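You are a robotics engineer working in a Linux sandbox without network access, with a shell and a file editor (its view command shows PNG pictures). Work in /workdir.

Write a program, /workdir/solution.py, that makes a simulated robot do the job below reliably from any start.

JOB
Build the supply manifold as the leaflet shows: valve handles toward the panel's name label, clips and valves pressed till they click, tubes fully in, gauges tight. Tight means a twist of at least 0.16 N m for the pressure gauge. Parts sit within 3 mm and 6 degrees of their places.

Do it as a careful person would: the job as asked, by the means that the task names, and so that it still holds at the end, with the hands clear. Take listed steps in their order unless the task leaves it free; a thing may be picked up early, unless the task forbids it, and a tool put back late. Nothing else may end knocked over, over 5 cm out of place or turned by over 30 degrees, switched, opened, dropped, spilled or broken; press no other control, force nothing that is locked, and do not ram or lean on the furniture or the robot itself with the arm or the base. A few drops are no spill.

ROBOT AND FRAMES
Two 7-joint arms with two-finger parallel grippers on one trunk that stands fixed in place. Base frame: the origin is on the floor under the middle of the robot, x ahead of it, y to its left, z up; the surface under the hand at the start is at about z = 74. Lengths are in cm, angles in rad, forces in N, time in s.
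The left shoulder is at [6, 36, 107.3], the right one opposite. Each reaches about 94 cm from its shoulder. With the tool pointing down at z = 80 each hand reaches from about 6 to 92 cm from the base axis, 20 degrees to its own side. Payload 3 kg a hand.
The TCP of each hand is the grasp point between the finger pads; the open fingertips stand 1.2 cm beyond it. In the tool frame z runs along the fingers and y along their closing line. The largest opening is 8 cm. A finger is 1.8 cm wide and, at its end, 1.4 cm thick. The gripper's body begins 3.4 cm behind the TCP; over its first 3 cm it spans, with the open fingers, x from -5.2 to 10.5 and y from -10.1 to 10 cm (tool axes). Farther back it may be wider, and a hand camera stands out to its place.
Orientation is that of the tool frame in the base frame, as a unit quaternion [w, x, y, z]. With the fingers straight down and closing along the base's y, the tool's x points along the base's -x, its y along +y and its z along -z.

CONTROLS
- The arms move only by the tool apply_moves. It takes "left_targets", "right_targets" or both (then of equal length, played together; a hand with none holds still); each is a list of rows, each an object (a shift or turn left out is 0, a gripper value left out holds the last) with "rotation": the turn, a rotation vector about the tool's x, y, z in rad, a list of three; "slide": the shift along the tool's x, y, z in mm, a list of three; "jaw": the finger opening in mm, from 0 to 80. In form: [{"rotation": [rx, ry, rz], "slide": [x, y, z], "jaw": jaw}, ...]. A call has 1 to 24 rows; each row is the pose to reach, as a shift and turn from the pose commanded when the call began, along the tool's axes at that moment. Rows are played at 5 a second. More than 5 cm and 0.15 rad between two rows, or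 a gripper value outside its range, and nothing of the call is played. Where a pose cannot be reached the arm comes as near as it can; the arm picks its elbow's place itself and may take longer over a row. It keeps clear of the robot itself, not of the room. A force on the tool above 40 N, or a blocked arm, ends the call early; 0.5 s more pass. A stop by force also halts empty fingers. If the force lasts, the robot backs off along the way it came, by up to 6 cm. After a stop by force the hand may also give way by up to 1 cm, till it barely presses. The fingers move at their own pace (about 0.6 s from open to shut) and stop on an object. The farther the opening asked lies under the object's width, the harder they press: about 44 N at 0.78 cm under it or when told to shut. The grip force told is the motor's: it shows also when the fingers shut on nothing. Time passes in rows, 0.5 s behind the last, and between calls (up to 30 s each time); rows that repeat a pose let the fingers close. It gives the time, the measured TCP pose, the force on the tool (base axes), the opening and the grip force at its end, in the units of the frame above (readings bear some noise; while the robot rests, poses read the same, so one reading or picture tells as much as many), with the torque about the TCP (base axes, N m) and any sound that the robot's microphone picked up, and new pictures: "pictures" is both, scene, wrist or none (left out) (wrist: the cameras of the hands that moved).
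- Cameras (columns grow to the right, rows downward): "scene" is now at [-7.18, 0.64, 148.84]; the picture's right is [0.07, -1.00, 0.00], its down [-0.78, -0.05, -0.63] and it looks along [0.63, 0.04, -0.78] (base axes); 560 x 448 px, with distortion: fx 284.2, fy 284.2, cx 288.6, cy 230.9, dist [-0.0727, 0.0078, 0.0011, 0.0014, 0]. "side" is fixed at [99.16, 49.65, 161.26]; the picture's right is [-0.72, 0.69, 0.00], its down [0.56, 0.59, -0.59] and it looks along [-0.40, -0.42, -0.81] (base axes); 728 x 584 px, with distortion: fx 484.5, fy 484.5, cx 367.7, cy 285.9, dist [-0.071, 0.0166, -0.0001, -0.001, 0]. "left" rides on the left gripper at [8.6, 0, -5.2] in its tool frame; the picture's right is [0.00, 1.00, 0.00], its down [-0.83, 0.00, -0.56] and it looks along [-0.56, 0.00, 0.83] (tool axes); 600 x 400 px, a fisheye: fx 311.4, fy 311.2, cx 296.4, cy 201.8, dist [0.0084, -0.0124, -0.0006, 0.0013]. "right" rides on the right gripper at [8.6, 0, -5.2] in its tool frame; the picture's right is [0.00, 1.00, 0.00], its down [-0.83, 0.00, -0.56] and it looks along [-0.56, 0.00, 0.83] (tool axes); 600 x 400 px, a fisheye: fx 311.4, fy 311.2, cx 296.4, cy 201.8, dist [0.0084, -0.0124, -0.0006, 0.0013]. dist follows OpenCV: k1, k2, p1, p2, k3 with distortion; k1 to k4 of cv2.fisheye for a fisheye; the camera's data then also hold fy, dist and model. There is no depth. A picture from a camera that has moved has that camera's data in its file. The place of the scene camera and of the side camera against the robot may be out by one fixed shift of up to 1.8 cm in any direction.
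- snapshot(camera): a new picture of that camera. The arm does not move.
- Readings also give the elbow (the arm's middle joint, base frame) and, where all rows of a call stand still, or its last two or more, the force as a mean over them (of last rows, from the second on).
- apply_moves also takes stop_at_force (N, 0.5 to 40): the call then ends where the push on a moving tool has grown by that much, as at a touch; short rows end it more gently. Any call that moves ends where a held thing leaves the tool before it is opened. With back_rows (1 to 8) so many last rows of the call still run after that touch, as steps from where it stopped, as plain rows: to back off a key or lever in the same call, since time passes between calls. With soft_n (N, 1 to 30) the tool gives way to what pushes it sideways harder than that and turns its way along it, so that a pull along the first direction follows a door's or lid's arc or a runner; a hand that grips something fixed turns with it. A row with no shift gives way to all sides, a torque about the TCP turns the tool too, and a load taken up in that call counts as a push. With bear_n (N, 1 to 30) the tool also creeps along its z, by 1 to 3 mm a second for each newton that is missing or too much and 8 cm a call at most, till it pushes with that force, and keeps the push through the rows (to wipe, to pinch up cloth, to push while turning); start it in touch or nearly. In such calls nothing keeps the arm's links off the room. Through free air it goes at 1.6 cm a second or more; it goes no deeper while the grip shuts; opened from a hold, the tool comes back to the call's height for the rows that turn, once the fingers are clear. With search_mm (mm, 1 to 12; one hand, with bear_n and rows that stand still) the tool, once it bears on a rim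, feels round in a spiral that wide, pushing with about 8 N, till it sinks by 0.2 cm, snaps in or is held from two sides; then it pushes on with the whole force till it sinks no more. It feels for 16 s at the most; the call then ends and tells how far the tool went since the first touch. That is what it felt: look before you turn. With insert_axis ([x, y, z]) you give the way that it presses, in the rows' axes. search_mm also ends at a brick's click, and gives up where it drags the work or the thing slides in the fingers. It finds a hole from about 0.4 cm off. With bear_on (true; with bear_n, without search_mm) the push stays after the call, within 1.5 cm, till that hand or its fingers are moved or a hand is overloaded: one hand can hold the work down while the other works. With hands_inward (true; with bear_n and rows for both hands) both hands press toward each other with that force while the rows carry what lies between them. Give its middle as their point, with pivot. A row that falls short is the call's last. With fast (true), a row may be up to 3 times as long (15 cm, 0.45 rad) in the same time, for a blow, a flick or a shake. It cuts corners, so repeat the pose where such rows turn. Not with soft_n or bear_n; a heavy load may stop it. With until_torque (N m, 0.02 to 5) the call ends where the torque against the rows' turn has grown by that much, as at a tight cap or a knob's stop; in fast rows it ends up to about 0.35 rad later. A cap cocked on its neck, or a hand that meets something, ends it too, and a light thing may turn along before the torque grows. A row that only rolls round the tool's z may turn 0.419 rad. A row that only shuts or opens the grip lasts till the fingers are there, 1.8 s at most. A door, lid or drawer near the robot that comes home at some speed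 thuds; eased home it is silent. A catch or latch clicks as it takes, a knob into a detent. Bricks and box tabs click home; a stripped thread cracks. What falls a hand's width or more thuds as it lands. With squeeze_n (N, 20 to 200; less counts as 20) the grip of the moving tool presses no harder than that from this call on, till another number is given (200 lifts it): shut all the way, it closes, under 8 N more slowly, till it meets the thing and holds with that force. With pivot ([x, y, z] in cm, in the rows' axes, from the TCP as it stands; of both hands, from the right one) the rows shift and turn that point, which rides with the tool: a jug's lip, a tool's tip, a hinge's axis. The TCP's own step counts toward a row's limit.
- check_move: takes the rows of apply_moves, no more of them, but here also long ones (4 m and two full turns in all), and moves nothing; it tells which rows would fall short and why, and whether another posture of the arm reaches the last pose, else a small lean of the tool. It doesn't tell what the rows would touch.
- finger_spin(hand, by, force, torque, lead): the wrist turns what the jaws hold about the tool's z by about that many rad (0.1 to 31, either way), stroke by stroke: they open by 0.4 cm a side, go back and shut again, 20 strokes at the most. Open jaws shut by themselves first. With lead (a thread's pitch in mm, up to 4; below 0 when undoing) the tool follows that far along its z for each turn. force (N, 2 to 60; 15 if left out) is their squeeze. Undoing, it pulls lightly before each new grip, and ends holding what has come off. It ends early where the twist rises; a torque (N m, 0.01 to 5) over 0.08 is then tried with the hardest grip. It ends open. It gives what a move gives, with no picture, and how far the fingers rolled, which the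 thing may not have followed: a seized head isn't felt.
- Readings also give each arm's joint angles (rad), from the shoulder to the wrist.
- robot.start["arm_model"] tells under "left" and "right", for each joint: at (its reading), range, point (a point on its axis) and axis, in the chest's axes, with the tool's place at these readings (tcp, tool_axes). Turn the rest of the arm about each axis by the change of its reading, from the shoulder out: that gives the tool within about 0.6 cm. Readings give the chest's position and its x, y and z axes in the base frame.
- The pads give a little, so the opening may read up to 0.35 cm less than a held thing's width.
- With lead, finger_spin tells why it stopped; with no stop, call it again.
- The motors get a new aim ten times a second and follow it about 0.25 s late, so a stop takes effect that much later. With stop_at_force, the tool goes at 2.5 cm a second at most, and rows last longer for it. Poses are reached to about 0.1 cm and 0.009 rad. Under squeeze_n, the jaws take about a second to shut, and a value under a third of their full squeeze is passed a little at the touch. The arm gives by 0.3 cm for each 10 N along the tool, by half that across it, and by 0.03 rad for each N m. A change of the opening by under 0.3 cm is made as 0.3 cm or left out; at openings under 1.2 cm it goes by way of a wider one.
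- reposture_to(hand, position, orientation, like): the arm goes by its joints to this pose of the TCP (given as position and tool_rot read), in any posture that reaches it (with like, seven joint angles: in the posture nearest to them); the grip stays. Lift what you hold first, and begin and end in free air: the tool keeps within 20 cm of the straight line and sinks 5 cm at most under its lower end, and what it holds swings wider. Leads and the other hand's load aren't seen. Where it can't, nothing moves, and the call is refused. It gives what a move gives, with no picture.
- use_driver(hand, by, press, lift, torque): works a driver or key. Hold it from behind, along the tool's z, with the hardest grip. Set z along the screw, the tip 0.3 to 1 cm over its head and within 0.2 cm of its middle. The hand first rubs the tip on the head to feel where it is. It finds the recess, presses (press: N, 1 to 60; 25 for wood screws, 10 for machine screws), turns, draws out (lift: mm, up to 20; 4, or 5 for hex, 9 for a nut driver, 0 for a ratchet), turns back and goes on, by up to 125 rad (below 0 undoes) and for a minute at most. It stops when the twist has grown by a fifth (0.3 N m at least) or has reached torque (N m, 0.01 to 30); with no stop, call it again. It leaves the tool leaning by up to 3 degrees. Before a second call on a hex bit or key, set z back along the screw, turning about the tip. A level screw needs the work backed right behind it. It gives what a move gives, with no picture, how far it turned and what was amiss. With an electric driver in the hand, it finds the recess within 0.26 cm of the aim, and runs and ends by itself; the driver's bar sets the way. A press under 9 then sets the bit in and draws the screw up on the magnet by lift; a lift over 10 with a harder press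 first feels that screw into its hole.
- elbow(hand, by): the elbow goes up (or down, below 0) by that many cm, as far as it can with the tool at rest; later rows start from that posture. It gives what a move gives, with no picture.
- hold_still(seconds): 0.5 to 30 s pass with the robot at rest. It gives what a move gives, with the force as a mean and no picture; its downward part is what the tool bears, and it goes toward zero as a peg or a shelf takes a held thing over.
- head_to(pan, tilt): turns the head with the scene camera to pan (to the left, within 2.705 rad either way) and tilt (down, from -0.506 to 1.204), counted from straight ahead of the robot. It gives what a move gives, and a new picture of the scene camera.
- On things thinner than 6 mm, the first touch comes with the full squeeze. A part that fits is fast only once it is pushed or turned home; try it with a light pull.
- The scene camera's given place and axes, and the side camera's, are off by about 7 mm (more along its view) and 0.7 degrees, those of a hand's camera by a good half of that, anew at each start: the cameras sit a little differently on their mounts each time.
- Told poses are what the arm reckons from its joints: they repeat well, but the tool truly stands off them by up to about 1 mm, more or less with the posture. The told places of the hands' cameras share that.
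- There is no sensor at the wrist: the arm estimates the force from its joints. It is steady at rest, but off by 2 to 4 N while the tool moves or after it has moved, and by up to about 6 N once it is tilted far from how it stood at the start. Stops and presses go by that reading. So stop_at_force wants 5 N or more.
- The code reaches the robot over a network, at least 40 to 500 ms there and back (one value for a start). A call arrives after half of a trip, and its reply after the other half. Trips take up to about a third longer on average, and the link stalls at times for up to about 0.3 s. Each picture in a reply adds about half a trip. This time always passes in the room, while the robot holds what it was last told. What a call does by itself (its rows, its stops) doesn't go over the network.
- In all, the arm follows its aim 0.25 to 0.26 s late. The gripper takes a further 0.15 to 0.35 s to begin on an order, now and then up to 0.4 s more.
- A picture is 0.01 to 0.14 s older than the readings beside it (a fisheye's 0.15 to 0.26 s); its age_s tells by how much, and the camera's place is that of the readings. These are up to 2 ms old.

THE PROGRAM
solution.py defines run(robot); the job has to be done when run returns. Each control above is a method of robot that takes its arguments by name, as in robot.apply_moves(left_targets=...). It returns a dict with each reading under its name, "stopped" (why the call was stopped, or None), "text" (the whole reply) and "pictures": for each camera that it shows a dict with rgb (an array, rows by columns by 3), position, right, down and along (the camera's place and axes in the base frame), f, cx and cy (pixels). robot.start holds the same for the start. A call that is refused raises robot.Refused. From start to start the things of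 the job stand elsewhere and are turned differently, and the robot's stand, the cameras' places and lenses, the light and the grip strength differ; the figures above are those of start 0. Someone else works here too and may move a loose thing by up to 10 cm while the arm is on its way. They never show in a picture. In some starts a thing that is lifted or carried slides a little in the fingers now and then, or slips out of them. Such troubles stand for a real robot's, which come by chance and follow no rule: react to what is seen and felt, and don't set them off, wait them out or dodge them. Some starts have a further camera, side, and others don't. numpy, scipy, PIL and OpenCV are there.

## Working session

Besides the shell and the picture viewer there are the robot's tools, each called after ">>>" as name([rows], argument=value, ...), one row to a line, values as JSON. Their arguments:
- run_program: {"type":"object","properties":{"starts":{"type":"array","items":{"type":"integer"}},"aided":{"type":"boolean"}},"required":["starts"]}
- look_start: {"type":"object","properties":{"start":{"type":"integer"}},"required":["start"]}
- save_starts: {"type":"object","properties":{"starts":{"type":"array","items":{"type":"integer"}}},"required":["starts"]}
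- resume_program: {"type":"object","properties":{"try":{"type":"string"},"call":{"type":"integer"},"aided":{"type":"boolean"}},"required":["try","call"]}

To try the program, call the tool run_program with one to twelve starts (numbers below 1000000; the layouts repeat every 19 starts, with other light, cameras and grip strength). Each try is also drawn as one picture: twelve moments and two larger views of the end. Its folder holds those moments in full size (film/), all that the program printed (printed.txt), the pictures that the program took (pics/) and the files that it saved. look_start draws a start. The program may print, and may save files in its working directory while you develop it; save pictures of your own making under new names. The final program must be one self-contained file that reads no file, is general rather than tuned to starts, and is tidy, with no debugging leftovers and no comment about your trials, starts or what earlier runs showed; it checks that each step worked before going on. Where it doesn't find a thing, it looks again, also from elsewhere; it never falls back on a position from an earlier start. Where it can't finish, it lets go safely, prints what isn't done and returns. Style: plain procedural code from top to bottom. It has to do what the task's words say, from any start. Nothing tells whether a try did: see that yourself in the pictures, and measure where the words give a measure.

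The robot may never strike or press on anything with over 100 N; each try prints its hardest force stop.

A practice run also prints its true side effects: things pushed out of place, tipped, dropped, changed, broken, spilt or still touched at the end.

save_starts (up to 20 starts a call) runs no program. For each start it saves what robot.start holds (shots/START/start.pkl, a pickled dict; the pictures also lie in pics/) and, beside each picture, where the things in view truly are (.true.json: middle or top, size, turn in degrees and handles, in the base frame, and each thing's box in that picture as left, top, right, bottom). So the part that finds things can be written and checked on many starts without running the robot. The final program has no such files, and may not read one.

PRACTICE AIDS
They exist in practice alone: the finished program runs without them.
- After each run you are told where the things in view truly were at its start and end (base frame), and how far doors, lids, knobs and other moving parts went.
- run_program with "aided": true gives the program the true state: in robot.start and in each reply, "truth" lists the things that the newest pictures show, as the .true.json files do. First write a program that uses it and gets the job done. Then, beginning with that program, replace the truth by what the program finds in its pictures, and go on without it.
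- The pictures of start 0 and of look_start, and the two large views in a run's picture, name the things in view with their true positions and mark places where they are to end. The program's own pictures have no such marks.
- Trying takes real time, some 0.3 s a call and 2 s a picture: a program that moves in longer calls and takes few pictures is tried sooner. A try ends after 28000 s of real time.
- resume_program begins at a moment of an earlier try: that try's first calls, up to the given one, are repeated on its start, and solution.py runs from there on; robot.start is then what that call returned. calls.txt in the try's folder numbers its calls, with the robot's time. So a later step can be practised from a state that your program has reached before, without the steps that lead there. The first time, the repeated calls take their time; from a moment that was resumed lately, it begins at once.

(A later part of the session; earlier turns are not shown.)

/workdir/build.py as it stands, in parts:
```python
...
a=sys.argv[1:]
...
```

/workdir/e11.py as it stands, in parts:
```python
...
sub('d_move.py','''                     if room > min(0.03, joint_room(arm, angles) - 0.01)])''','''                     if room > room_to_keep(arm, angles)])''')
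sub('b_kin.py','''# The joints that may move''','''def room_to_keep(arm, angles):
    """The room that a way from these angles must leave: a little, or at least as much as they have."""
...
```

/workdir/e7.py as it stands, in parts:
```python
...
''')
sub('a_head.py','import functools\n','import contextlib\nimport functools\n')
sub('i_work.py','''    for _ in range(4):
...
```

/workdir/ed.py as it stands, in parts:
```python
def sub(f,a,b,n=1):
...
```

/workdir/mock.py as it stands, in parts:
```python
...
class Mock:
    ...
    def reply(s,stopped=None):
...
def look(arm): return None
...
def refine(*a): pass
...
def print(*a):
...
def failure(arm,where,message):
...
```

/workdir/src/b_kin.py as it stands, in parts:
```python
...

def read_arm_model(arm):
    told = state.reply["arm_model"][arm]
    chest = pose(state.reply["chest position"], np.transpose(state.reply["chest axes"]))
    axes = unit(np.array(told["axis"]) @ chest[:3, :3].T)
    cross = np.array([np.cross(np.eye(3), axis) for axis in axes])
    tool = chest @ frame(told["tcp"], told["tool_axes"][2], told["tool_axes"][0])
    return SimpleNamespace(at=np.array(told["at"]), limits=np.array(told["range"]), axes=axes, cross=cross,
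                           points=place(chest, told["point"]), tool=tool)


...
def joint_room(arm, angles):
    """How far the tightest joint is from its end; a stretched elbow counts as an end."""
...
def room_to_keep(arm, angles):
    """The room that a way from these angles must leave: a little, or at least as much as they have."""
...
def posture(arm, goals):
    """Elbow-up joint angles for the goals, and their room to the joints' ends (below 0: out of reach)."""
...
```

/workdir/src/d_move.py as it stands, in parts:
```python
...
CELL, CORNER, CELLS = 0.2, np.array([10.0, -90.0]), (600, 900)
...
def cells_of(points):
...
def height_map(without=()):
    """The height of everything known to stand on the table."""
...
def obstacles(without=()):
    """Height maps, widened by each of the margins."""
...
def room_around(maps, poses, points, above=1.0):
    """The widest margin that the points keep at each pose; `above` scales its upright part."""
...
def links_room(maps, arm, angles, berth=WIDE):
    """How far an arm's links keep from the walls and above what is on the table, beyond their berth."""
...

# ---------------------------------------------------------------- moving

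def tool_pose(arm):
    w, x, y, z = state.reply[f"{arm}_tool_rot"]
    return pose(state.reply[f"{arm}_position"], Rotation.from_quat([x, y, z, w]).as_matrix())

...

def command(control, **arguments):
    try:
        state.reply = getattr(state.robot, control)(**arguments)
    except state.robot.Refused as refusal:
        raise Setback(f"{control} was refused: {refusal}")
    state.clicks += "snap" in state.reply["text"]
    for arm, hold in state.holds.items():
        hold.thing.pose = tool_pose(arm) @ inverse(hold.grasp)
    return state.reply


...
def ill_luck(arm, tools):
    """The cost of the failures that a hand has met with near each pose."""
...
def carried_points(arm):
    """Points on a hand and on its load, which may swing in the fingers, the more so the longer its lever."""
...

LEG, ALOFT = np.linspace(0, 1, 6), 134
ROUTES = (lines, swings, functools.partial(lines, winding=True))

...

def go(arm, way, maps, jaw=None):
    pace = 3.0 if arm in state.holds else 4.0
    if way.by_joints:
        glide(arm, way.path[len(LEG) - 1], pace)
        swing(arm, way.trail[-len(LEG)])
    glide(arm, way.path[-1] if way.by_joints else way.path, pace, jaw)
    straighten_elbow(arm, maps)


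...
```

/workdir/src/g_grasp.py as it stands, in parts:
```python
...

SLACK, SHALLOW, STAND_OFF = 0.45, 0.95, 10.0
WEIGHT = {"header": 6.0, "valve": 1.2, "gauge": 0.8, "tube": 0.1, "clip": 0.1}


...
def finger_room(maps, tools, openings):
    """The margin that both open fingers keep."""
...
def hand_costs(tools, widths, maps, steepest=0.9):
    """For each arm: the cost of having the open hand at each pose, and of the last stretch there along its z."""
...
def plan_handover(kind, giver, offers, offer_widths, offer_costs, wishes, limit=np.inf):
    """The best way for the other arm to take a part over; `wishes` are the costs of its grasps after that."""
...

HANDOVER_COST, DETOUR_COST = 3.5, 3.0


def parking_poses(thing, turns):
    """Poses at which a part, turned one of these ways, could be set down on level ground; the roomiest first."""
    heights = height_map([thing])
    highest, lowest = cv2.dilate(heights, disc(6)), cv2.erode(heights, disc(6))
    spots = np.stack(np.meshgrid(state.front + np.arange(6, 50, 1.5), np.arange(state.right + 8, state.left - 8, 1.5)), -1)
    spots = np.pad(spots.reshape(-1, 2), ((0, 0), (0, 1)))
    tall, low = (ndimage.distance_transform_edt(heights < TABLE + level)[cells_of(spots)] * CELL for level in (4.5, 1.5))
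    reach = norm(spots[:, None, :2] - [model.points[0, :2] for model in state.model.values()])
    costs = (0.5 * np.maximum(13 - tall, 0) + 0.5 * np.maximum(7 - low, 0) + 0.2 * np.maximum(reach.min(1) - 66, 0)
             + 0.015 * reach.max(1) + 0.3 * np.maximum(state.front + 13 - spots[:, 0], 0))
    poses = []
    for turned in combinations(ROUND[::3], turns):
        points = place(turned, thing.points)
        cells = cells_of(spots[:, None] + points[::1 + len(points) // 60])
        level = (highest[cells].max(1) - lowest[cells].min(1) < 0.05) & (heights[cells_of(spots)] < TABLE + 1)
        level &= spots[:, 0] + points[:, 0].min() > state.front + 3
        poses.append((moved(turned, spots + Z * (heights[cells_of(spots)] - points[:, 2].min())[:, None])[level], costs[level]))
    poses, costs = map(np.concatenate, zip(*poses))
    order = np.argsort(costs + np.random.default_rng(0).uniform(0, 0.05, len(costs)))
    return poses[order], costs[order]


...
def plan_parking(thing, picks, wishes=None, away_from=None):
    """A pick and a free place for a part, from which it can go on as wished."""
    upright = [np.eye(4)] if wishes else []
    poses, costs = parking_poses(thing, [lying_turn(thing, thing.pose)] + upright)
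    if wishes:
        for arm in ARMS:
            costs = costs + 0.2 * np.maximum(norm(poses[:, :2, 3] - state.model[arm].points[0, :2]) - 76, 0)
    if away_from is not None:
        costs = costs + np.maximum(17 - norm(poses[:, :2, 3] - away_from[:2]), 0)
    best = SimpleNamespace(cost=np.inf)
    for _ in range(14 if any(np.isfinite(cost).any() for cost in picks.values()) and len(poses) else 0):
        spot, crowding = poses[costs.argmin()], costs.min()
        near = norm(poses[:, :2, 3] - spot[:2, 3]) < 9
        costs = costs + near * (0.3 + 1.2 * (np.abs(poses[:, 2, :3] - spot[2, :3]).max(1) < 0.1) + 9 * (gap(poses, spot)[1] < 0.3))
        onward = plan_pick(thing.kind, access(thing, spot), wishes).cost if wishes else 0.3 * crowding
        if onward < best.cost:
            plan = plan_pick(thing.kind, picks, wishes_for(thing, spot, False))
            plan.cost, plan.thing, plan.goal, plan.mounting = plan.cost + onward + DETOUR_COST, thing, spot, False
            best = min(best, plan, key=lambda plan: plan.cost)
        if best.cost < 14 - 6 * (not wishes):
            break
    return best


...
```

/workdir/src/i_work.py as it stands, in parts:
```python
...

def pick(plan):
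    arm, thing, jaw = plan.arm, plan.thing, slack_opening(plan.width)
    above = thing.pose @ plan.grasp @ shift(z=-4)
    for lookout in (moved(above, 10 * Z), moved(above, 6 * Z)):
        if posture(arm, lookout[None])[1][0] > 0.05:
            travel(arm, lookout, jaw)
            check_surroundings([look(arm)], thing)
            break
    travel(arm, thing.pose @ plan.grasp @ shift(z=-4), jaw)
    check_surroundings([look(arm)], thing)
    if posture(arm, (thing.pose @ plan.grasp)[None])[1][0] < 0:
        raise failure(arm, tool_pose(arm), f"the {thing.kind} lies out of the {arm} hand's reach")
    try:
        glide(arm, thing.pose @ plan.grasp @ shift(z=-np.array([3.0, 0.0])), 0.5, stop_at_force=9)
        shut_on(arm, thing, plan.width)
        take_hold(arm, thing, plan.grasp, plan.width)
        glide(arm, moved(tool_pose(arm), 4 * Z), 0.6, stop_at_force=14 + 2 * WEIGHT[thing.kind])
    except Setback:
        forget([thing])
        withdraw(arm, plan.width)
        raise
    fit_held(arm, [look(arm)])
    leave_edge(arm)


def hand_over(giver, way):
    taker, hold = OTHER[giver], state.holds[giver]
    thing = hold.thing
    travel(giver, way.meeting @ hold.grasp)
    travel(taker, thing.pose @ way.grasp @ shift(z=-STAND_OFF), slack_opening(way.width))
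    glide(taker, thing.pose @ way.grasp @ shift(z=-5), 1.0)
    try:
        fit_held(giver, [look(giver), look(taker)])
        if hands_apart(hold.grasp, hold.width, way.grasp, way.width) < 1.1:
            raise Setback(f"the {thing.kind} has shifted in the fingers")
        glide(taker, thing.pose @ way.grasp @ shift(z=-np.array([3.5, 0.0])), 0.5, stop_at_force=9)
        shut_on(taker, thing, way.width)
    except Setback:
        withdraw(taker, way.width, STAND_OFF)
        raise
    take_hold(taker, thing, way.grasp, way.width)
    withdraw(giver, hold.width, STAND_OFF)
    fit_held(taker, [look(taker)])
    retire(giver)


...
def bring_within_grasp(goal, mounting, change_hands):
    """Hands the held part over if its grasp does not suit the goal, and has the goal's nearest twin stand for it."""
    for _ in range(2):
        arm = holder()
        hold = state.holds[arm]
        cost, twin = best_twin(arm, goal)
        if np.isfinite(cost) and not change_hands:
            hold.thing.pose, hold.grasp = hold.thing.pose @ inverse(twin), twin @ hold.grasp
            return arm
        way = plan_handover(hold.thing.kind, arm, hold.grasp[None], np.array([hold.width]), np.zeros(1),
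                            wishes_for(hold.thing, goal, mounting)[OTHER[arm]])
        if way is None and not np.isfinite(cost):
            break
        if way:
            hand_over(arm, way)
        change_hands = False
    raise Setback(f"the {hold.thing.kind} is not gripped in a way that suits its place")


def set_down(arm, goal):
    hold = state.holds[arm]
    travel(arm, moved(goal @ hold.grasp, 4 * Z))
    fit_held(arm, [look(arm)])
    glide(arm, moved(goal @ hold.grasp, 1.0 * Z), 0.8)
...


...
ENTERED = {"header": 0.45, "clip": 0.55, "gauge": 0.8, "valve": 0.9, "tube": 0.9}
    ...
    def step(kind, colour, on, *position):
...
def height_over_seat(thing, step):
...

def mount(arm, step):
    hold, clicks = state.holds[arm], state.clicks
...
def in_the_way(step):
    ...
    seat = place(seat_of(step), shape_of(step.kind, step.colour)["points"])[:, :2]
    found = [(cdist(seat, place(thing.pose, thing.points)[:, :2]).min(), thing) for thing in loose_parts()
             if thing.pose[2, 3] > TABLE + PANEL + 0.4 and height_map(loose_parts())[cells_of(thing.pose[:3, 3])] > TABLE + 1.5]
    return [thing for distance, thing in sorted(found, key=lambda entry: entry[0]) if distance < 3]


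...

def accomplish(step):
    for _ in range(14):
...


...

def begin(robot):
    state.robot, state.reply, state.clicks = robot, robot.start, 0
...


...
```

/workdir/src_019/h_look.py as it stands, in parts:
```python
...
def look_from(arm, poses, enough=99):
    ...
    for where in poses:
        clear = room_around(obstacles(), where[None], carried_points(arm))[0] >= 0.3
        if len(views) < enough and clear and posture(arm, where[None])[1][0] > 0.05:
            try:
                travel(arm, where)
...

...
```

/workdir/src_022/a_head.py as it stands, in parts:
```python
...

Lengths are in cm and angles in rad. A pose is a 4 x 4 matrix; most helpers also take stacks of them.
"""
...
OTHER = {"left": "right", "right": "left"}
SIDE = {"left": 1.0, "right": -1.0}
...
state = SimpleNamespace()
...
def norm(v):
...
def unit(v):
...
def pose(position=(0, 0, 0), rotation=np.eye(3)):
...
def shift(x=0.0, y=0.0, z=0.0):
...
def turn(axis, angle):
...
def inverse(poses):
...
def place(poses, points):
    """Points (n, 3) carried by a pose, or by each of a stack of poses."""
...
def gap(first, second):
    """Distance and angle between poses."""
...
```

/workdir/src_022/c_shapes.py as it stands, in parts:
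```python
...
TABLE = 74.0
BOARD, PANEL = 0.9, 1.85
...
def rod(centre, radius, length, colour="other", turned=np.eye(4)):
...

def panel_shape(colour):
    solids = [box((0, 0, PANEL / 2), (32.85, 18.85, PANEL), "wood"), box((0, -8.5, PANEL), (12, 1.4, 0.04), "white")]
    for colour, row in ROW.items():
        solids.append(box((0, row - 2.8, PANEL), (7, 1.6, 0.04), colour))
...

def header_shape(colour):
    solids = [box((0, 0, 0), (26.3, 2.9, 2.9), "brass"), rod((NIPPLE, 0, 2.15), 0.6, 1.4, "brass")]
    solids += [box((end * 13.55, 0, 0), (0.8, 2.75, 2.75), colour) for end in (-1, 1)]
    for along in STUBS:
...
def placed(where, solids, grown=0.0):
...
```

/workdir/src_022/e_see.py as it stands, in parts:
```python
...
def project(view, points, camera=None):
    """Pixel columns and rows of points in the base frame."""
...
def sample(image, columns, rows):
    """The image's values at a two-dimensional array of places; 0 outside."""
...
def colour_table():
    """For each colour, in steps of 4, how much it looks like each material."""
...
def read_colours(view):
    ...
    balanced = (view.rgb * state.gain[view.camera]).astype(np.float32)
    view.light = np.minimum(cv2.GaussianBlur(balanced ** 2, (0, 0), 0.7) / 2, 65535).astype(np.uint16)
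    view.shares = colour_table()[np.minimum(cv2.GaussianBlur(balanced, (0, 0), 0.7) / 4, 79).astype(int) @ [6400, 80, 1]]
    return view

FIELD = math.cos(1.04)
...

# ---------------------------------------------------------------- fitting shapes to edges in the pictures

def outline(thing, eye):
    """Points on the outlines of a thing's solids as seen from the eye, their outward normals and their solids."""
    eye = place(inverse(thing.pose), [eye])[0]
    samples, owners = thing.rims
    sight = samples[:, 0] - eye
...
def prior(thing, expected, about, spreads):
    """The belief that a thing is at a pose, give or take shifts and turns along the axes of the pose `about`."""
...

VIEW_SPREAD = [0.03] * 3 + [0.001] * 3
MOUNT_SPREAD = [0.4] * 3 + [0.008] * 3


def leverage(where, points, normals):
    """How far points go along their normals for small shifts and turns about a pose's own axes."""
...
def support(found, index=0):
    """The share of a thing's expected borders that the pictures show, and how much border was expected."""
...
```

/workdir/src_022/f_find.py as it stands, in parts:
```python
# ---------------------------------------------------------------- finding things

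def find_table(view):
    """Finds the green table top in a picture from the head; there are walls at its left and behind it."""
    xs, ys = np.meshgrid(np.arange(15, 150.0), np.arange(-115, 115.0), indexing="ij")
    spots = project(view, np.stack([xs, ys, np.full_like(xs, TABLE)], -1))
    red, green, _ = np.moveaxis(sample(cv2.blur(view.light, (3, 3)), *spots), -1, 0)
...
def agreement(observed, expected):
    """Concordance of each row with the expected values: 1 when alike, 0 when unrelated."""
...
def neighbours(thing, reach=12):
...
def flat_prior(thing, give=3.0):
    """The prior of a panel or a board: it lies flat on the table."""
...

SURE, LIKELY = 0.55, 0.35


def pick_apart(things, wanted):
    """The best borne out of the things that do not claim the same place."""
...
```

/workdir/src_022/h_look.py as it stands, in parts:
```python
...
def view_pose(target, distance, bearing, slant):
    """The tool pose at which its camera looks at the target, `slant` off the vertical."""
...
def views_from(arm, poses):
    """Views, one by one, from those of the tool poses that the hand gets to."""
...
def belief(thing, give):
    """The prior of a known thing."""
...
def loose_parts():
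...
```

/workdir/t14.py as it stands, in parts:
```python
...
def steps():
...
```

```bash
cat /tmp/bash_jobs.1000/37f5771849bd/stdout /tmp/bash_jobs.1000/37f5771849bd/stderr
```

```text
2 85s t811 rep27/5 wall4.9 ap4.7 room0.06 hL5/29 hR8/0 <c10:[4,0,0]> <c6:[0,0,0]> vL7/17h2.2 vL7/31h2.3 <v6:[8,4,0]> vL10/24h1.4 <t10:[4,2,0]> vL11/9h1.4 <v10:[4,0,0]> <t10:[4,0,0]>
15 126s t977 rep20/3 wall6.0 ap4.5 room0.05 cR8/1>(42,8) tL7/0>(58,4) vL7/15h2.5 vL7/45h3.8 <v9:[5,-2,0]> vL10/32h2.4 <v10:[4,0,0]> <t12:[2,0,0]> vR8/5h3.5 vR12/1h2.7 <v7:[7,-7,0]> tR12/15>(42,8) vR10/29h1.4 <v7:[7,0,2]>
0 104s t1093 rep40/11 wall6.3 ap4.1 room0.04 hL10/15h2.4 <c6:[0,0,0]> vL6/2h2.9 vL6/16h2.2 <v12:[2,0,0]> tL10/15>(50,46) tR11/0>(57,-42) vL7/7h1.7 <t11:[3,0,0]> vL7/15h1.9 <v5:[9,0,0]> vR9/18h1.8 tR10/0>(50,22) tL11/0>(63,25) <t10:[4,0,0]> vL8/14h2.4
11 63s t859 rep27/6 wall11.3 ap5.8 room0.06 <c7:[7,0,0]> <c9:[5,0,0]> vL7/16h1.9 vL7/18h2.1 vR9/14h1.4 vR7/11h3.1 vL8/16h3.6 <v6:[5,-3,0]>
1 89s t918 rep24/2 wall6.5 ap4.2 room0.10 hR8/0 cR8/0>(49,14) tL12/15>(49,48) <t11:[3,0,0]> vR13/18>(48,-50) cL8/30h2.7 <c6:[5,0,0]> <v10:[4,0,0]> vL6/18h2.2 vL10/32h1.5 <v8:[4,2,0]> vR7/18h3.3
3 80s t903 rep20/6 wall17.1 ap5.7 room0.06 cR6/15>(41,-0) <c6:[6,0,0]> cL7/8>(41,-0) <c12:[2,0,0]> <c6:[6,0,0]> tR12/15>(50,-38) <t11:[3,0,0]> vR7/1h2.9 <v5:[9,-4,0]> vL7/17h2.5 <v9:[5,0,1]> vL7/15h2.7 <v6:[0,0,0]> vL8/17h2.1 <v7:[7,0,2]> <t12:[2,0,0]>
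18 125s t1008 rep25/4 wall13.6 ap4.0 room-1.00 cL9/0>(48,18) cR7/30h2.7 <c8:[0,0,0]> vL7/45h3.6 tR11/15>(48,-44) tL10/0>(52,20) vL7/3h2.9 [OUT OF RANGE right [-0.32  0.19  0.42  2.72  0.2  -0.21 -3.43] [ 53. -33.  87.]] vR7/12h3.3 vL8/1h2.6 <v6:[8,0,0]> tR11/0>(52,20) vR10/3h1.3 <t12:[2,0,0]>
12 142s t1166 rep34/10 wall11.0 ap4.2 room0.09 vR9/4>(54,19) gL5/0h2.4 vL6/7h2.5 vL6/18h2.7 <v9:[0,0,0]> tL10/0>(64,18) tR11/15>(54,-38) <t11:[3,-2,0]> tR12/31>(68,-38) vL6/1h1.6 vR7/11h2.1 <v7:[7,0,0]> vR7/4h2.7 tR11/0>(54,19) tR11/15>(68,19) vR13/6>(54,32) vL8/17h2.6 <t11:[3,0,0]>
6 88s t959 rep34/9 wall7.8 ap4.1 room0.04 tR7/15>(42,-34) vL8/0h2.5 vL10/20h1.5 <v5:[0,0,0]> vL11/15h2.7 <v6:[8,0,0]> <t12:[2,0,0]> vR6/16h1.9 vR8/16h1.7 <v8:[6,0,0]> vR9/32h1.3 <v6:[0,0,0]>
8 120s t1061 rep39/13 wall2.9 ap3.1 room0.06 cL6/0 <c8:[6,0,0]> tR9/15>(50,36) <t11:[3,0,0]> tL10/0>(64,36) tL11/0>(52,-25) vR12/7>(50,-60) <v6:[8,0,0]> cL14/0>(66,10) vR11/0>(58,-60) gR11/15>(50,-72) cL6/30h2.8 vR6/7h3.1 <t10:[4,0,0]> vR10/0h2.7 <v4:[10,5,0]> tR10/0>(51,12) vR7/9h2.1
9 110s t1112 rep48/16 wall3.3 ap4.8 room0.06 hL6/0>(52,-10) <h6:[6,0,2]> cR6/0 vR8/21>(60,-59) tR6/0>(68,-53) tL10/0>(60,37) vL10/8>(72,44) gR10/30>(52,-10) <g6:[6,3,0]> <g6:[8,-4,0]> vL6/16h2.1 tL10/0>(72,30) vL7/5h3.5 <v6:[8,4,0]> vR7/3h2.8 vR7/6h2.7 vR8/7h2.0 <v4:[10,-5,2]> <t11:[3,0,0]>
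```

```bash
cd /workdir && python3 build.py --final && awk 'length>120{n++} length>125{m++} END{print n,m}' solution.py && grep -n '.\{121,\}' src/[a-w]_*.py | cut -c1-175; python3 - <<'E'
import ast,re
s=open('/workdir/solution.py').read(); t=ast.parse(s)
names=[n.name for n in t.body if isinstance(n,(ast.FunctionDef,ast.ClassDef))]+[x.id for n in t.body if isinstance(n,ast.Assign) for tg in n.targets for x in ast.walk(tg) if isinstance(x,ast.Name)]
print('unused',[n for n in names if len(re.findall(r'\b'+n+r'\b',s))<2]); print('dups',[n for n in set(names) if names.count(n)>1])
for f in ast.walk(t):
    if isinstance(f,ast.FunctionDef):
        st={x.id for x in ast.walk(f) if isinstance(x,ast.Name) and isinstance(x.ctx,ast.Store)}|{a.arg for a in f.args.args}; ld={x.id for x in ast.walk(f) if isinstance(x,ast.Name) and isinstance(x.ctx,ast.Load)}
        if st-ld-{'_'}: print(f.name,st-ld-{'_'})
print('no docstring',[n.name for n in t.body if isinstance(n,ast.FunctionDef) and not ast.get_docstring(n) and n.end_lineno-n.lineno>5])
E
grep -n -i -E '\btruth|\brun [0-9]|debug|trial|layout|open\(' solution.py
```

```text
2453 lines
38 14
src/c_shapes.py:63:    return [rod((0, 0, 0), 1.3, 5.2, "brass"), rod((0, 0, 0), 1.38, 1.8, "brass"), rod((0, 0, 2.78), 1.25, 0.36, "black"),
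src/d_move.py:154:            raise failure(arm, path[-1], f"the {arm} hand did not get to its aim ({reply['stopped'] or 'it fell short'})")
src/d_move.py:172:    load = [placed(tool @ inverse(hold.grasp), hold.thing.solids) for which, hold in state.holds.items() if which == arm]
src/d_move.py:185:        shapes = np.random.default_rng(len(state.failed)).uniform((78, 78, -20, -20, 0), (112, 112, 20, 20, 15), (80, 5))
src/d_move.py:195:    usable = (rooms > room_to_keep(arm, angles)) & (joint_room(arm, trails[:, -1]) > 0.05) & (drifts < (2 if winding else 0.9))
src/d_move.py:210:    for (_, up, rising), (_, down, falling) in sorted(itertools.product(*ends), key=lambda pair: pair[0][0] + pair[1][0]):
src/d_move.py:235:        if (links.min() > min(0, links[0] - 0.3) and (room_around(maps, fine, points) >= np.minimum(aside - 0.2, berth)).all()
src/d_move.py:246:        reply = command("reposture_to", hand=arm, position=tool[:3, 3].tolist(), orientation=[w, x, y, z], like=like.tolist())
src/e_see.py:45:          "red": [(70, 11, 7), (97, 35, 21), (126, 35, 24), (106, 53, 35), (141, 47, 37), (156, 69, 62), (211, 140, 134)],
src/e_see.py:46:          "blue": [(8, 20, 47), (44, 43, 55), (38, 47, 73), (73, 59, 62), (43, 67, 120), (59, 78, 125), (142, 154, 188)],
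src/e_see.py:79:    view.shares = colour_table()[np.minimum(cv2.GaussianBlur(balanced, (0, 0), 0.7) / 4, 79).astype(int) @ [6400, 80, 1]]
src/e_see.py:132:    return place(thing.pose, np.concatenate(points)), np.concatenate(normals) @ thing.pose[:3, :3].T, np.concatenate(owners)
src/e_see.py:138:    framed = (columns > 1) & (columns < width - 2) & (rows > 1) & (rows < height - 2) & (unit(sight) @ camera[:3, 2] > FIELD)
src/e_see.py:175:    columns, rows = project(view, edges.points[:, None] + steps[:, None] * (edges.pixel[:, None] * edges.normals)[:, None])
src/e_see.py:233:            slopes.append(sparse.csr_matrix((values.ravel(), columns.ravel(), 18 * np.arange(len(own) + 1)), (len(own), size)))
src/f_find.py:8:    patches = ndimage.label(ndimage.binary_opening((sample(view.shares[..., 0], *spots) > 90) & (green > 1.15 * red)))[0]
src/f_find.py:49:        near = np.nonzero((distance < 58) & (sample(free, *project(view, grid[:, 5].reshape(counts[:2] + (3,)))).ravel() > 0))[0]
src/f_find.py:132:                score = score + agreement(volume.shares[material].take(starts + steps, mode="clip"), expected) / len(marks)
src/g_grasp.py:99:    costs = 0.08 / np.maximum(room, 0.03) + 2.5 * (joint_room(arm, rising[:, 1]) < 0.05) + 5 * np.clip(0.4 - angles[:, 5], 0, 0.4)
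src/g_grasp.py:100:    costs += np.maximum(0, -SIDE[arm] * tools[:, 1, 3]) / 40 + ill_luck(arm, tools) + 6 * (links_room(maps, arm, angles) < 0.5)
src/g_grasp.py:157:        costs += 5 * np.clip(0.4 - angles[arm][:, 5], 0, 0.4) + ill_luck(arm, tools) + ill_luck(arm, tools @ shift(z=-STAND_OFF))
src/g_grasp.py:210:        way = plan_handover(kind, arm, grasps.poses, grasps.widths, costs.min(0) + grasps.costs, wishes[OTHER[arm]], limit)
src/g_grasp.py:225:    spots = np.stack(np.meshgrid(state.front + np.arange(6, 50, 1.5), np.arange(state.right + 8, state.left - 8, 1.5)), -1)
src/g_grasp.py:227:    tall, low = (ndimage.distance_transform_edt(heights < TABLE + level)[cells_of(spots)] * CELL for level in (4.5, 1.5))
src/g_grasp.py:237:        poses.append((moved(turned, spots + Z * (heights[cells_of(spots)] - points[:, 2].min())[:, None])[level], costs[level]))
src/g_grasp.py:265:        costs = costs + near * (0.3 + 1.2 * (np.abs(poses[:, 2, :3] - spot[2, :3]).max(1) < 0.1) + 9 * (gap(poses, spot)[1] < 0.3))
src/h_look.py:31:        if room_around(obstacles(), where[None], carried_points(arm))[0] >= 0.3 and posture(arm, where[None])[1][0] > 0.05:
src/h_look.py:50:            views += views_from(arm, [*view_pose(target, distance, bearings, 0.55), view_pose(target, distance + 4, 0, 0.1)])
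src/h_look.py:62:        views += views_from(arm, [view_pose((state.front + x, state.middle + side * y, TABLE + 2), distance, side * bearing, slant)
src/h_look.py:115:        refine(views, state.things[1:], [leaflet], (3, 2), [belief(thing, 0.5) for thing in state.things[1:]], calibrate=True)
src/h_look.py:248:        panel.support, panel.border = support(refine(views, [panel], neighbours(panel), reaches, [flat_prior(panel, give)]))
src/i_work.py:22:    state.holds = {arm: SimpleNamespace(thing=thing, grasp=grasp, width=width, correction=np.eye(4), doubtful=False, tries=0)}
src/i_work.py:28:    cramped = arm in state.holds and finger_room(obstacles(), tool_pose(arm)[None], np.array([width + 2 * SLACK]))[0] == 0
src/i_work.py:142:        costs = crowding + hand_costs(goals @ hold.grasp, np.full(len(goals), hold.width), obstacles(), steepest=1.1)[arm]
src/i_work.py:278:    if state.clicks == clicks and height_over_seat(thing, step) + lowest - tool_pose(arm)[2, 3] > ENTERED[step.kind] + 0.05:
src/i_work.py:309:    refine(views, [valve], neighbours(valve), (7, 5, 4, 3), [prior(valve, seat, seat, [0.1, 0.1, 0.1, 0.015, 0.015, 0.1])])
src/i_work.py:381:             if thing.pose[2, 3] > TABLE + PANEL + 0.4 and height_map(loose_parts())[cells_of(thing.pose[:3, 3])] > TABLE + 1.5]
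src/i_work.py:455:    state.gain, state.holds, state.things, state.lost, state.pegs, state.failed, state.steps = {}, {}, [], [], [], [], []
unused ['run']
dups []
board_shape {'colour'}
leaflet_shape {'colour'}
clip_shape {'colour'}
gauge_shape {'colour'}
no docstring ['read_arm_model', 'panel_shape', 'header_shape', 'finger_shape', 'command', 'go', 'pick', 'hand_over', 'set_down', 'mount', 'accomplish', 'begin', 'run']
1912:    trials = [(np.eye(4), [0.12, 0.04, 0.06, 0.02, 0.025 + 0.005 * WEIGHT[thing.kind], 0.02], (12, 9, 7, 5, 4, 4), 0.0)]
1913:    trials += [(slide, [0.3, 0.05, 0.3, 0.04, 0.15, 0.04], (16, 12, 9, 7, 5, 4, 4), 0.12) for slide in slides]
1915:    for slide, spreads, reaches, handicap in trials:
```

```bash
cd /workdir && rm -rf src_023 && cp -r src src_023 && cat > e13.py <<'E'
from ed import *
sub('a_head.py','''Lengths are in cm and angles in rad.''','''The hands' cameras survey the table, and models of the parts are fitted to the pictures' edges. The leaflet's steps
are then taken one by one: a part is picked up, passed to the other hand where that turns it upright, lined up over
its seat by sight, pressed home or spun tight, and looked at again. A step that fails is retried after a new look.

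Lengths are in cm and angles in rad.''')
sub('b_kin.py','''def read_arm_model(arm):
''','''def read_arm_model(arm):
    """An arm's joint axes and its tool in the base frame, as the robot tells them."""
''')
sub('c_shapes.py','''    return [rod((0, 0, 0), 1.3, 5.2, "brass"), rod((0, 0, 0), 1.38, 1.8, "brass"), rod((0, 0, 2.78), 1.25, 0.36, "black"),
            rod((0, 0, -2.78), 1.25, 0.36, "black"), rod((0, -1.7, 0), 0.38, 0.8, "brass", turn(X, math.pi / 2)),
''','''    return [rod((0, 0, 0), 1.3, 5.2, "brass"), rod((0, 0, 0), 1.38, 1.8, "brass"),
            rod((0, 0, 2.78), 1.25, 0.36, "black"), rod((0, 0, -2.78), 1.25, 0.36, "black"),
            rod((0, -1.7, 0), 0.38, 0.8, "brass", turn(X, math.pi / 2)),
''')
sub('c_shapes.py','''def panel_shape(colour):
''','''def panel_shape(colour):
    """The plate with its name label toward -y, and two saddles with pins for each header."""
''')
sub('c_shapes.py','''def header_shape(colour):
''','''def header_shape(colour):
    """The bar with its coloured ends, the gauge's nipple and three stubs for the valves."""
''')
sub('d_move.py','''            raise failure(arm, path[-1], f"the {arm} hand did not get to its aim ({reply['stopped'] or 'it fell short'})")
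''','''            reason = reply["stopped"] or "it fell short"
            raise failure(arm, path[-1], f"the {arm} hand did not get to its aim ({reason})")
''')
sub('d_move.py','''    load = [placed(tool @ inverse(hold.grasp), hold.thing.solids) for which, hold in state.holds.items() if which == arm]
''','''    hold = state.holds.get(arm)
    load = [placed(tool @ inverse(hold.grasp), hold.thing.solids)] if hold else []
''')
sub('d_move.py','''        shapes = np.random.default_rng(len(state.failed)).uniform((78, 78, -20, -20, 0), (112, 112, 20, 20, 15), (80, 5))
''','''        chance = np.random.default_rng(len(state.failed))
        shapes = chance.uniform((78, 78, -20, -20, 0), (112, 112, 20, 20, 15), (80, 5))
''')
sub('d_move.py','''    usable = (rooms > room_to_keep(arm, angles)) & (joint_room(arm, trails[:, -1]) > 0.05) & (drifts < (2 if winding else 0.9))
''','''    usable = (rooms > room_to_keep(arm, angles)) & (joint_room(arm, trails[:, -1]) > 0.05)
    usable &= drifts < (2 if winding else 0.9)
''')
sub('d_move.py','''    for (_, up, rising), (_, down, falling) in sorted(itertools.product(*ends), key=lambda pair: pair[0][0] + pair[1][0]):
''','''    pairs = sorted(itertools.product(*ends), key=lambda pair: pair[0][0] + pair[1][0])
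    for (_, up, rising), (_, down, falling) in pairs:
''')
sub('d_move.py','''        if (links.min() > min(0, links[0] - 0.3) and (room_around(maps, fine, points) >= np.minimum(aside - 0.2, berth)).all()
''','''        if (links.min() > min(0, links[0] - 0.3)
                and (room_around(maps, fine, points) >= np.minimum(aside - 0.2, berth)).all()
''')
sub('d_move.py','''        reply = command("reposture_to", hand=arm, position=tool[:3, 3].tolist(), orientation=[w, x, y, z], like=like.tolist())
''','''        reply = command("reposture_to", hand=arm, position=tool[:3, 3].tolist(), orientation=[w, x, y, z],
                        like=like.tolist())
''')
sub('d_move.py','''def command(control, **arguments):
''','''def command(control, **arguments):
    """Calls one of the robot's controls, counts the clicks heard, and lets what is held follow the hands."""
''')
sub('d_move.py','''def go(arm, way, maps, jaw=None):
''','''def go(arm, way, maps, jaw=None):
    """Follows a planned way, more slowly with a load."""
''')
sub('d_move.py','''LEG, ALOFT = np.linspace(0, 1, 6), 134
''','')
sub('d_move.py','''# ---------------------------------------------------------------- moving
''','''# ---------------------------------------------------------------- moving

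LEG, ALOFT = np.linspace(0, 1, 6), 134

''')
sub('e_see.py','''(106, 53, 35), (141, 47, 37), (156, 69, 62), (211, 140, 134)],''','''(106, 53, 35), (141, 47, 37), (156, 69, 62),
                  (211, 140, 134)],''')
sub('e_see.py','''(43, 67, 120), (59, 78, 125), (142, 154, 188)],''','''(43, 67, 120), (59, 78, 125),
                   (142, 154, 188)],''')
sub('e_see.py','''    view.light = np.minimum(cv2.GaussianBlur(balanced ** 2, (0, 0), 0.7) / 2, 65535).astype(np.uint16)
    view.shares = colour_table()[np.minimum(cv2.GaussianBlur(balanced, (0, 0), 0.7) / 4, 79).astype(int) @ [6400, 80, 1]]
''','''    levels = np.minimum(cv2.GaussianBlur(balanced, (0, 0), 0.7) / 4, 79).astype(int)
    view.light = np.minimum(cv2.GaussianBlur(balanced ** 2, (0, 0), 0.7) / 2, 65535).astype(np.uint16)
    view.shares = colour_table()[levels @ [6400, 80, 1]]
''')
sub('e_see.py','''    return place(thing.pose, np.concatenate(points)), np.concatenate(normals) @ thing.pose[:3, :3].T, np.concatenate(owners)
''','''    points, normals, owners = map(np.concatenate, (points, normals, owners))
    return place(thing.pose, points), normals @ thing.pose[:3, :3].T, owners
''')
sub('e_see.py','''(rows < height - 2) & (unit(sight) @ camera[:3, 2] > FIELD)
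''','''(rows < height - 2)
    framed &= unit(sight) @ camera[:3, 2] > FIELD
''')
sub('e_see.py','''    columns, rows = project(view, edges.points[:, None] + steps[:, None] * (edges.pixel[:, None] * edges.normals)[:, None])
''','''    across = edges.pixel[:, None] * edges.normals
    columns, rows = project(view, edges.points[:, None] + steps[:, None] * across[:, None])
''')
sub('e_see.py','''            slopes.append(sparse.csr_matrix((values.ravel(), columns.ravel(), 18 * np.arange(len(own) + 1)), (len(own), size)))
''','''            entries = values.ravel(), columns.ravel(), 18 * np.arange(len(own) + 1)
            slopes.append(sparse.csr_matrix(entries, (len(own), size)))
''')
sub('e_see.py','''VIEW_SPREAD = [0.03] * 3 + [0.001] * 3
MOUNT_SPREAD = [0.4] * 3 + [0.008] * 3


''','')
sub('e_see.py','''# ---------------------------------------------------------------- fitting shapes to edges in the pictures
''','''# ---------------------------------------------------------------- fitting shapes to edges in the pictures

VIEW_SPREAD = [0.03] * 3 + [0.001] * 3
MOUNT_SPREAD = [0.4] * 3 + [0.008] * 3

''')
sub('f_find.py','''    patches = ndimage.label(ndimage.binary_opening((sample(view.shares[..., 0], *spots) > 90) & (green > 1.15 * red)))[0]
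''','''    greenish = (sample(view.shares[..., 0], *spots) > 90) & (green > 1.15 * red)
    patches = ndimage.label(ndimage.binary_opening(greenish))[0]
''')
sub('f_find.py','''        near = np.nonzero((distance < 58) & (sample(free, *project(view, grid[:, 5].reshape(counts[:2] + (3,)))).ravel() > 0))[0]
''','''        visible = sample(free, *project(view, grid[:, 5].reshape(counts[:2] + (3,)))).ravel() > 0
        near = np.nonzero((distance < 58) & visible)[0]
''')
sub('f_find.py','''                score = score + agreement(volume.shares[material].take(starts + steps, mode="clip"), expected) / len(marks)
''','''                observed = volume.shares[material].take(starts + steps, mode="clip")
                score = score + agreement(observed, expected) / len(marks)
''')
sub('f_find.py','''SURE, LIKELY = 0.55, 0.35


''','')
sub('f_find.py','''# ---------------------------------------------------------------- finding things
''','''# ---------------------------------------------------------------- finding things

# The shares of a thing's borders that the pictures must show for it to count as found.
SURE, LIKELY = 0.55, 0.35

''')
sub('g_grasp.py','''    costs = 0.08 / np.maximum(room, 0.03) + 2.5 * (joint_room(arm, rising[:, 1]) < 0.05) + 5 * np.clip(0.4 - angles[:, 5], 0, 0.4)
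    costs += np.maximum(0, -SIDE[arm] * tools[:, 1, 3]) / 40 + ill_luck(arm, tools) + 6 * (links_room(maps, arm, angles) < 0.5)
''','''    costs = 0.08 / np.maximum(room, 0.03) + 2.5 * (joint_room(arm, rising[:, 1]) < 0.05)
    costs += 5 * np.clip(0.4 - angles[:, 5], 0, 0.4) + 6 * (links_room(maps, arm, angles) < 0.5)
    costs += np.maximum(0, -SIDE[arm] * tools[:, 1, 3]) / 40 + ill_luck(arm, tools)
''')
sub('g_grasp.py','''        costs += 5 * np.clip(0.4 - angles[arm][:, 5], 0, 0.4) + ill_luck(arm, tools) + ill_luck(arm, tools @ shift(z=-STAND_OFF))
''','''        costs += 5 * np.clip(0.4 - angles[arm][:, 5], 0, 0.4)
        costs += ill_luck(arm, tools) + ill_luck(arm, tools @ shift(z=-STAND_OFF))
''')
sub('g_grasp.py','''        way = plan_handover(kind, arm, grasps.poses, grasps.widths, costs.min(0) + grasps.costs, wishes[OTHER[arm]], limit)
''','''        offer_costs = costs.min(0) + grasps.costs
        way = plan_handover(kind, arm, grasps.poses, grasps.widths, offer_costs, wishes[OTHER[arm]], limit)
''')
sub('g_grasp.py','''    spots = np.stack(np.meshgrid(state.front + np.arange(6, 50, 1.5), np.arange(state.right + 8, state.left - 8, 1.5)), -1)
    spots = np.pad(spots.reshape(-1, 2), ((0, 0), (0, 1)))
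    tall, low = (ndimage.distance_transform_edt(heights < TABLE + level)[cells_of(spots)] * CELL for level in (4.5, 1.5))
''','''    xs, ys = state.front + np.arange(6, 50, 1.5), np.arange(state.right + 8, state.left - 8, 1.5)
    spots = np.stack(np.meshgrid(xs, ys, 0.0), -1).reshape(-1, 3)
    ground = heights[cells_of(spots)]
    tall, low = (ndimage.distance_transform_edt(heights < TABLE + over)[cells_of(spots)] * CELL for over in (4.5, 1.5))
''')
sub('g_grasp.py','''(heights[cells_of(spots)] < TABLE + 1)''','''(ground < TABLE + 1)''')
sub('g_grasp.py','''spots + Z * (heights[cells_of(spots)] - points[:, 2].min())''','''spots + Z * (ground - points[:, 2].min())''')
sub('g_grasp.py','''        near = norm(poses[:, :2, 3] - spot[:2, 3]) < 9
        costs = costs + near * (0.3 + 1.2 * (np.abs(poses[:, 2, :3] - spot[2, :3]).max(1) < 0.1) + 9 * (gap(poses, spot)[1] < 0.3))
''','''        near, same_way_up = norm(poses[:, :2, 3] - spot[:2, 3]) < 9, np.abs(poses[:, 2, :3] - spot[2, :3]).max(1) < 0.1
        costs = costs + near * (0.3 + 1.2 * same_way_up + 9 * (gap(poses, spot)[1] < 0.3))
''')
sub('g_grasp.py','''HANDOVER_COST, DETOUR_COST = 3.5, 3.0


''','')
sub('g_grasp.py','''SLACK, SHALLOW, STAND_OFF = 0.45, 0.95, 10.0
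''','''SLACK, SHALLOW, STAND_OFF = 0.45, 0.95, 10.0
HANDOVER_COST, DETOUR_COST = 3.5, 3.0
''')
sub('h_look.py','''        if room_around(obstacles(), where[None], carried_points(arm))[0] >= 0.3 and posture(arm, where[None])[1][0] > 0.05:
''','''        clear = room_around(obstacles(), where[None], carried_points(arm))[0] >= 0.3
        if clear and posture(arm, where[None])[1][0] > 0.05:
''')
sub('h_look.py','''            views += views_from(arm, [*view_pose(target, distance, bearings, 0.55), view_pose(target, distance + 4, 0, 0.1)])
''','''            overhead = view_pose(target, distance + 4, 0, 0.1)
            views += views_from(arm, [*view_pose(target, distance, bearings, 0.55), overhead])
''')
sub('h_look.py','''        views += views_from(arm, [view_pose((state.front + x, state.middle + side * y, TABLE + 2), distance, side * bearing, slant)
                                  for x, y, distance, bearing, slant in stations])
''','''        poses = [view_pose((state.front + x, state.middle + side * y, TABLE + 2), distance, side * bearing, slant)
                 for x, y, distance, bearing, slant in stations]
        views += views_from(arm, poses)
''')
sub('h_look.py','''        refine(views, state.things[1:], [leaflet], (3, 2), [belief(thing, 0.5) for thing in state.things[1:]], calibrate=True)
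''','''        beliefs = [belief(thing, 0.5) for thing in state.things[1:]]
        refine(views, state.things[1:], [leaflet], (3, 2), beliefs, calibrate=True)
''')
sub('h_look.py','''        panel.support, panel.border = support(refine(views, [panel], neighbours(panel), reaches, [flat_prior(panel, give)]))
''','''        found = refine(views, [panel], neighbours(panel), reaches, [flat_prior(panel, give)])
        panel.support, panel.border = support(found)
''')
s=open('src/h_look.py').read().replace('trials','cases'); open('src/h_look.py','w').write(s)
sub('i_work.py','''    state.holds = {arm: SimpleNamespace(thing=thing, grasp=grasp, width=width, correction=np.eye(4), doubtful=False, tries=0)}
''','''    hold = SimpleNamespace(thing=thing, grasp=grasp, width=width, correction=np.eye(4), doubtful=False, tries=0)
    state.holds = {arm: hold}
''')
sub('i_work.py','''    cramped = arm in state.holds and finger_room(obstacles(), tool_pose(arm)[None], np.array([width + 2 * SLACK]))[0] == 0
''','''    room = finger_room(obstacles(), tool_pose(arm)[None], np.array([width + 2 * SLACK]))[0]
    cramped = arm in state.holds and room == 0
''')
sub('i_work.py','''        costs = crowding + hand_costs(goals @ hold.grasp, np.full(len(goals), hold.width), obstacles(), steepest=1.1)[arm]
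''','''        widths = np.full(len(goals), hold.width)
        costs = crowding + hand_costs(goals @ hold.grasp, widths, obstacles(), steepest=1.1)[arm]
''')
sub('i_work.py','''    if state.clicks == clicks and height_over_seat(thing, step) + lowest - tool_pose(arm)[2, 3] > ENTERED[step.kind] + 0.05:
''','''    reached = height_over_seat(thing, step) + lowest - tool_pose(arm)[2, 3]
    if state.clicks == clicks and reached > ENTERED[step.kind] + 0.05:
''')
sub('i_work.py','''    refine(views, [valve], neighbours(valve), (7, 5, 4, 3), [prior(valve, seat, seat, [0.1, 0.1, 0.1, 0.015, 0.015, 0.1])])
''','''    free_to_turn = prior(valve, seat, seat, [0.1, 0.1, 0.1, 0.015, 0.015, 0.1])
    refine(views, [valve], neighbours(valve), (7, 5, 4, 3), [free_to_turn])
''')
sub('i_work.py','''    found = [(cdist(seat, place(thing.pose, thing.points)[:, :2]).min(), thing) for thing in loose_parts()
             if thing.pose[2, 3] > TABLE + PANEL + 0.4 and height_map(loose_parts())[cells_of(thing.pose[:3, 3])] > TABLE + 1.5]
''','''    floor = height_map(loose_parts())
    found = [(cdist(seat, place(thing.pose, thing.points)[:, :2]).min(), thing) for thing in loose_parts()
             if thing.pose[2, 3] > TABLE + PANEL + 0.4 and floor[cells_of(thing.pose[:3, 3])] > TABLE + 1.5]
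''')
sub('i_work.py','''    state.gain, state.holds, state.things, state.lost, state.pegs, state.failed, state.steps = {}, {}, [], [], [], [], []
''','''    state.gain, state.holds = {}, {}
    state.things, state.lost, state.pegs, state.failed, state.steps = [], [], [], [], []
''')
for a,b in {'def pick(plan):':'Picks a part up, after looking on the way down whether it and its neighbours are still in place.',
 'def hand_over(giver, way):':'Passes the held part to the other hand, which takes it by another grasp.',
 'def set_down(arm, goal):':'Sets the held part down gently, and checks that it stays there.',
 'def mount(arm, step):':'Mounts the held part. It counts as done on a click, or when it is seen on its seat and a gauge is also tight.',
 'def accomplish(step):':'Works at a step till it is done; gives up after many tries, or when its part is nowhere to be had.',
 'def begin(robot):':'Starts with nothing known: till the table has been seen, the hands keep high above it.'}.items():
    sub('i_work.py',a+'\n',a+f'\n    """{b}"""\n')
sub('i_work.py','"""Hands the held part over if its grasp does not suit the goal, and has the goal\'s nearest twin stand for it."""','"""Hands the held part over if that is planned or its grasp does not suit the goal; gives the arm that has it."""')
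E
python3 e13.py && python3 build.py --final && grep -n '.\{121,\}' src/[a-w]_*.py | cut -c1-175; export OMP_NUM_THREADS=1 OPENBLAS_NUM_THREADS=1; (NOTOUR=1 python3 mock.py 2 12 > a.txt 2>&1 & (cat alldet.sh; head -12 det.py) > b.txt 2>&1; wait); cat a.txt b.txt | cut -c1-420
```

```text
2503 lines
2 81s t811 rep27/5 wall4.9 ap4.7 room0.06 hL5/29 hR8/0 <c10:[4,0,0]> <c6:[0,0,0]> vL7/17h2.2 vL7/31h2.3 <v6:[8,4,0]> vL10/24h1.4 <t10:[4,2,0]> vL11/9h1.4 <v10:[4,0,0]> <t10:[4,0,0]>
12 137s t1166 rep34/10 wall11.0 ap4.2 room0.09 vR9/4>(54,19) gL5/0h2.4 vL6/7h2.5 vL6/18h2.7 <v9:[0,0,0]> tL10/0>(64,18) tR11/15>(54,-38) <t11:[3,-2,0]> tR12/31>(68,-38) vL6/1h1.6 vR7/11h2.1 <v7:[7,0,0]> vR7/4h2.7 tR11/0>(54,19) tR11/15>(68,19) vR13/6>(54,32) vL8/17h2.6 <t11:[3,0,0]>
export OMP_NUM_THREADS=1 OPENBLAS_NUM_THREADS=1; (python3 det.py 0 1 2 3 4 5 6 7 8 9 & python3 det.py 10 11 12 13 14 15 16 17 18; wait); python3 -c "
from det import *
for n in range(19): report(n)"
from lib import *
def detect(n):
    views=open_run(n); t=time.time()
    state.things=find_leaflet(state.scene)
    vol=evidence(views)
    find(vol,views,'panel',{None:1}); panel=state.things[-1]
    refine(views,[panel],(),(10,8,6,4,3),[flat_prior(panel)],True)
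    leaf=state.things[0]; leaf.score=1; leaf.support,leaf.border=support(refine(best_views(views,leaf,10),[leaf],[panel],(16,12,8,5,3)))
    vol=evidence(views)
    for kind,w in (('board',{None:2}),('header',dict(red=1,blue=1)),('tube',dict(red=3,blue=3)),('gauge',{None:2}),('valve',dict(red=3,blue=3)),('clip',{None:4})):
        find(vol,views,kind,w)
    refine(views,state.things[1:],state.things[:1],(3,2),[flat_prior(t) for t in state.things if t.kind in('board','panel')],True)
```

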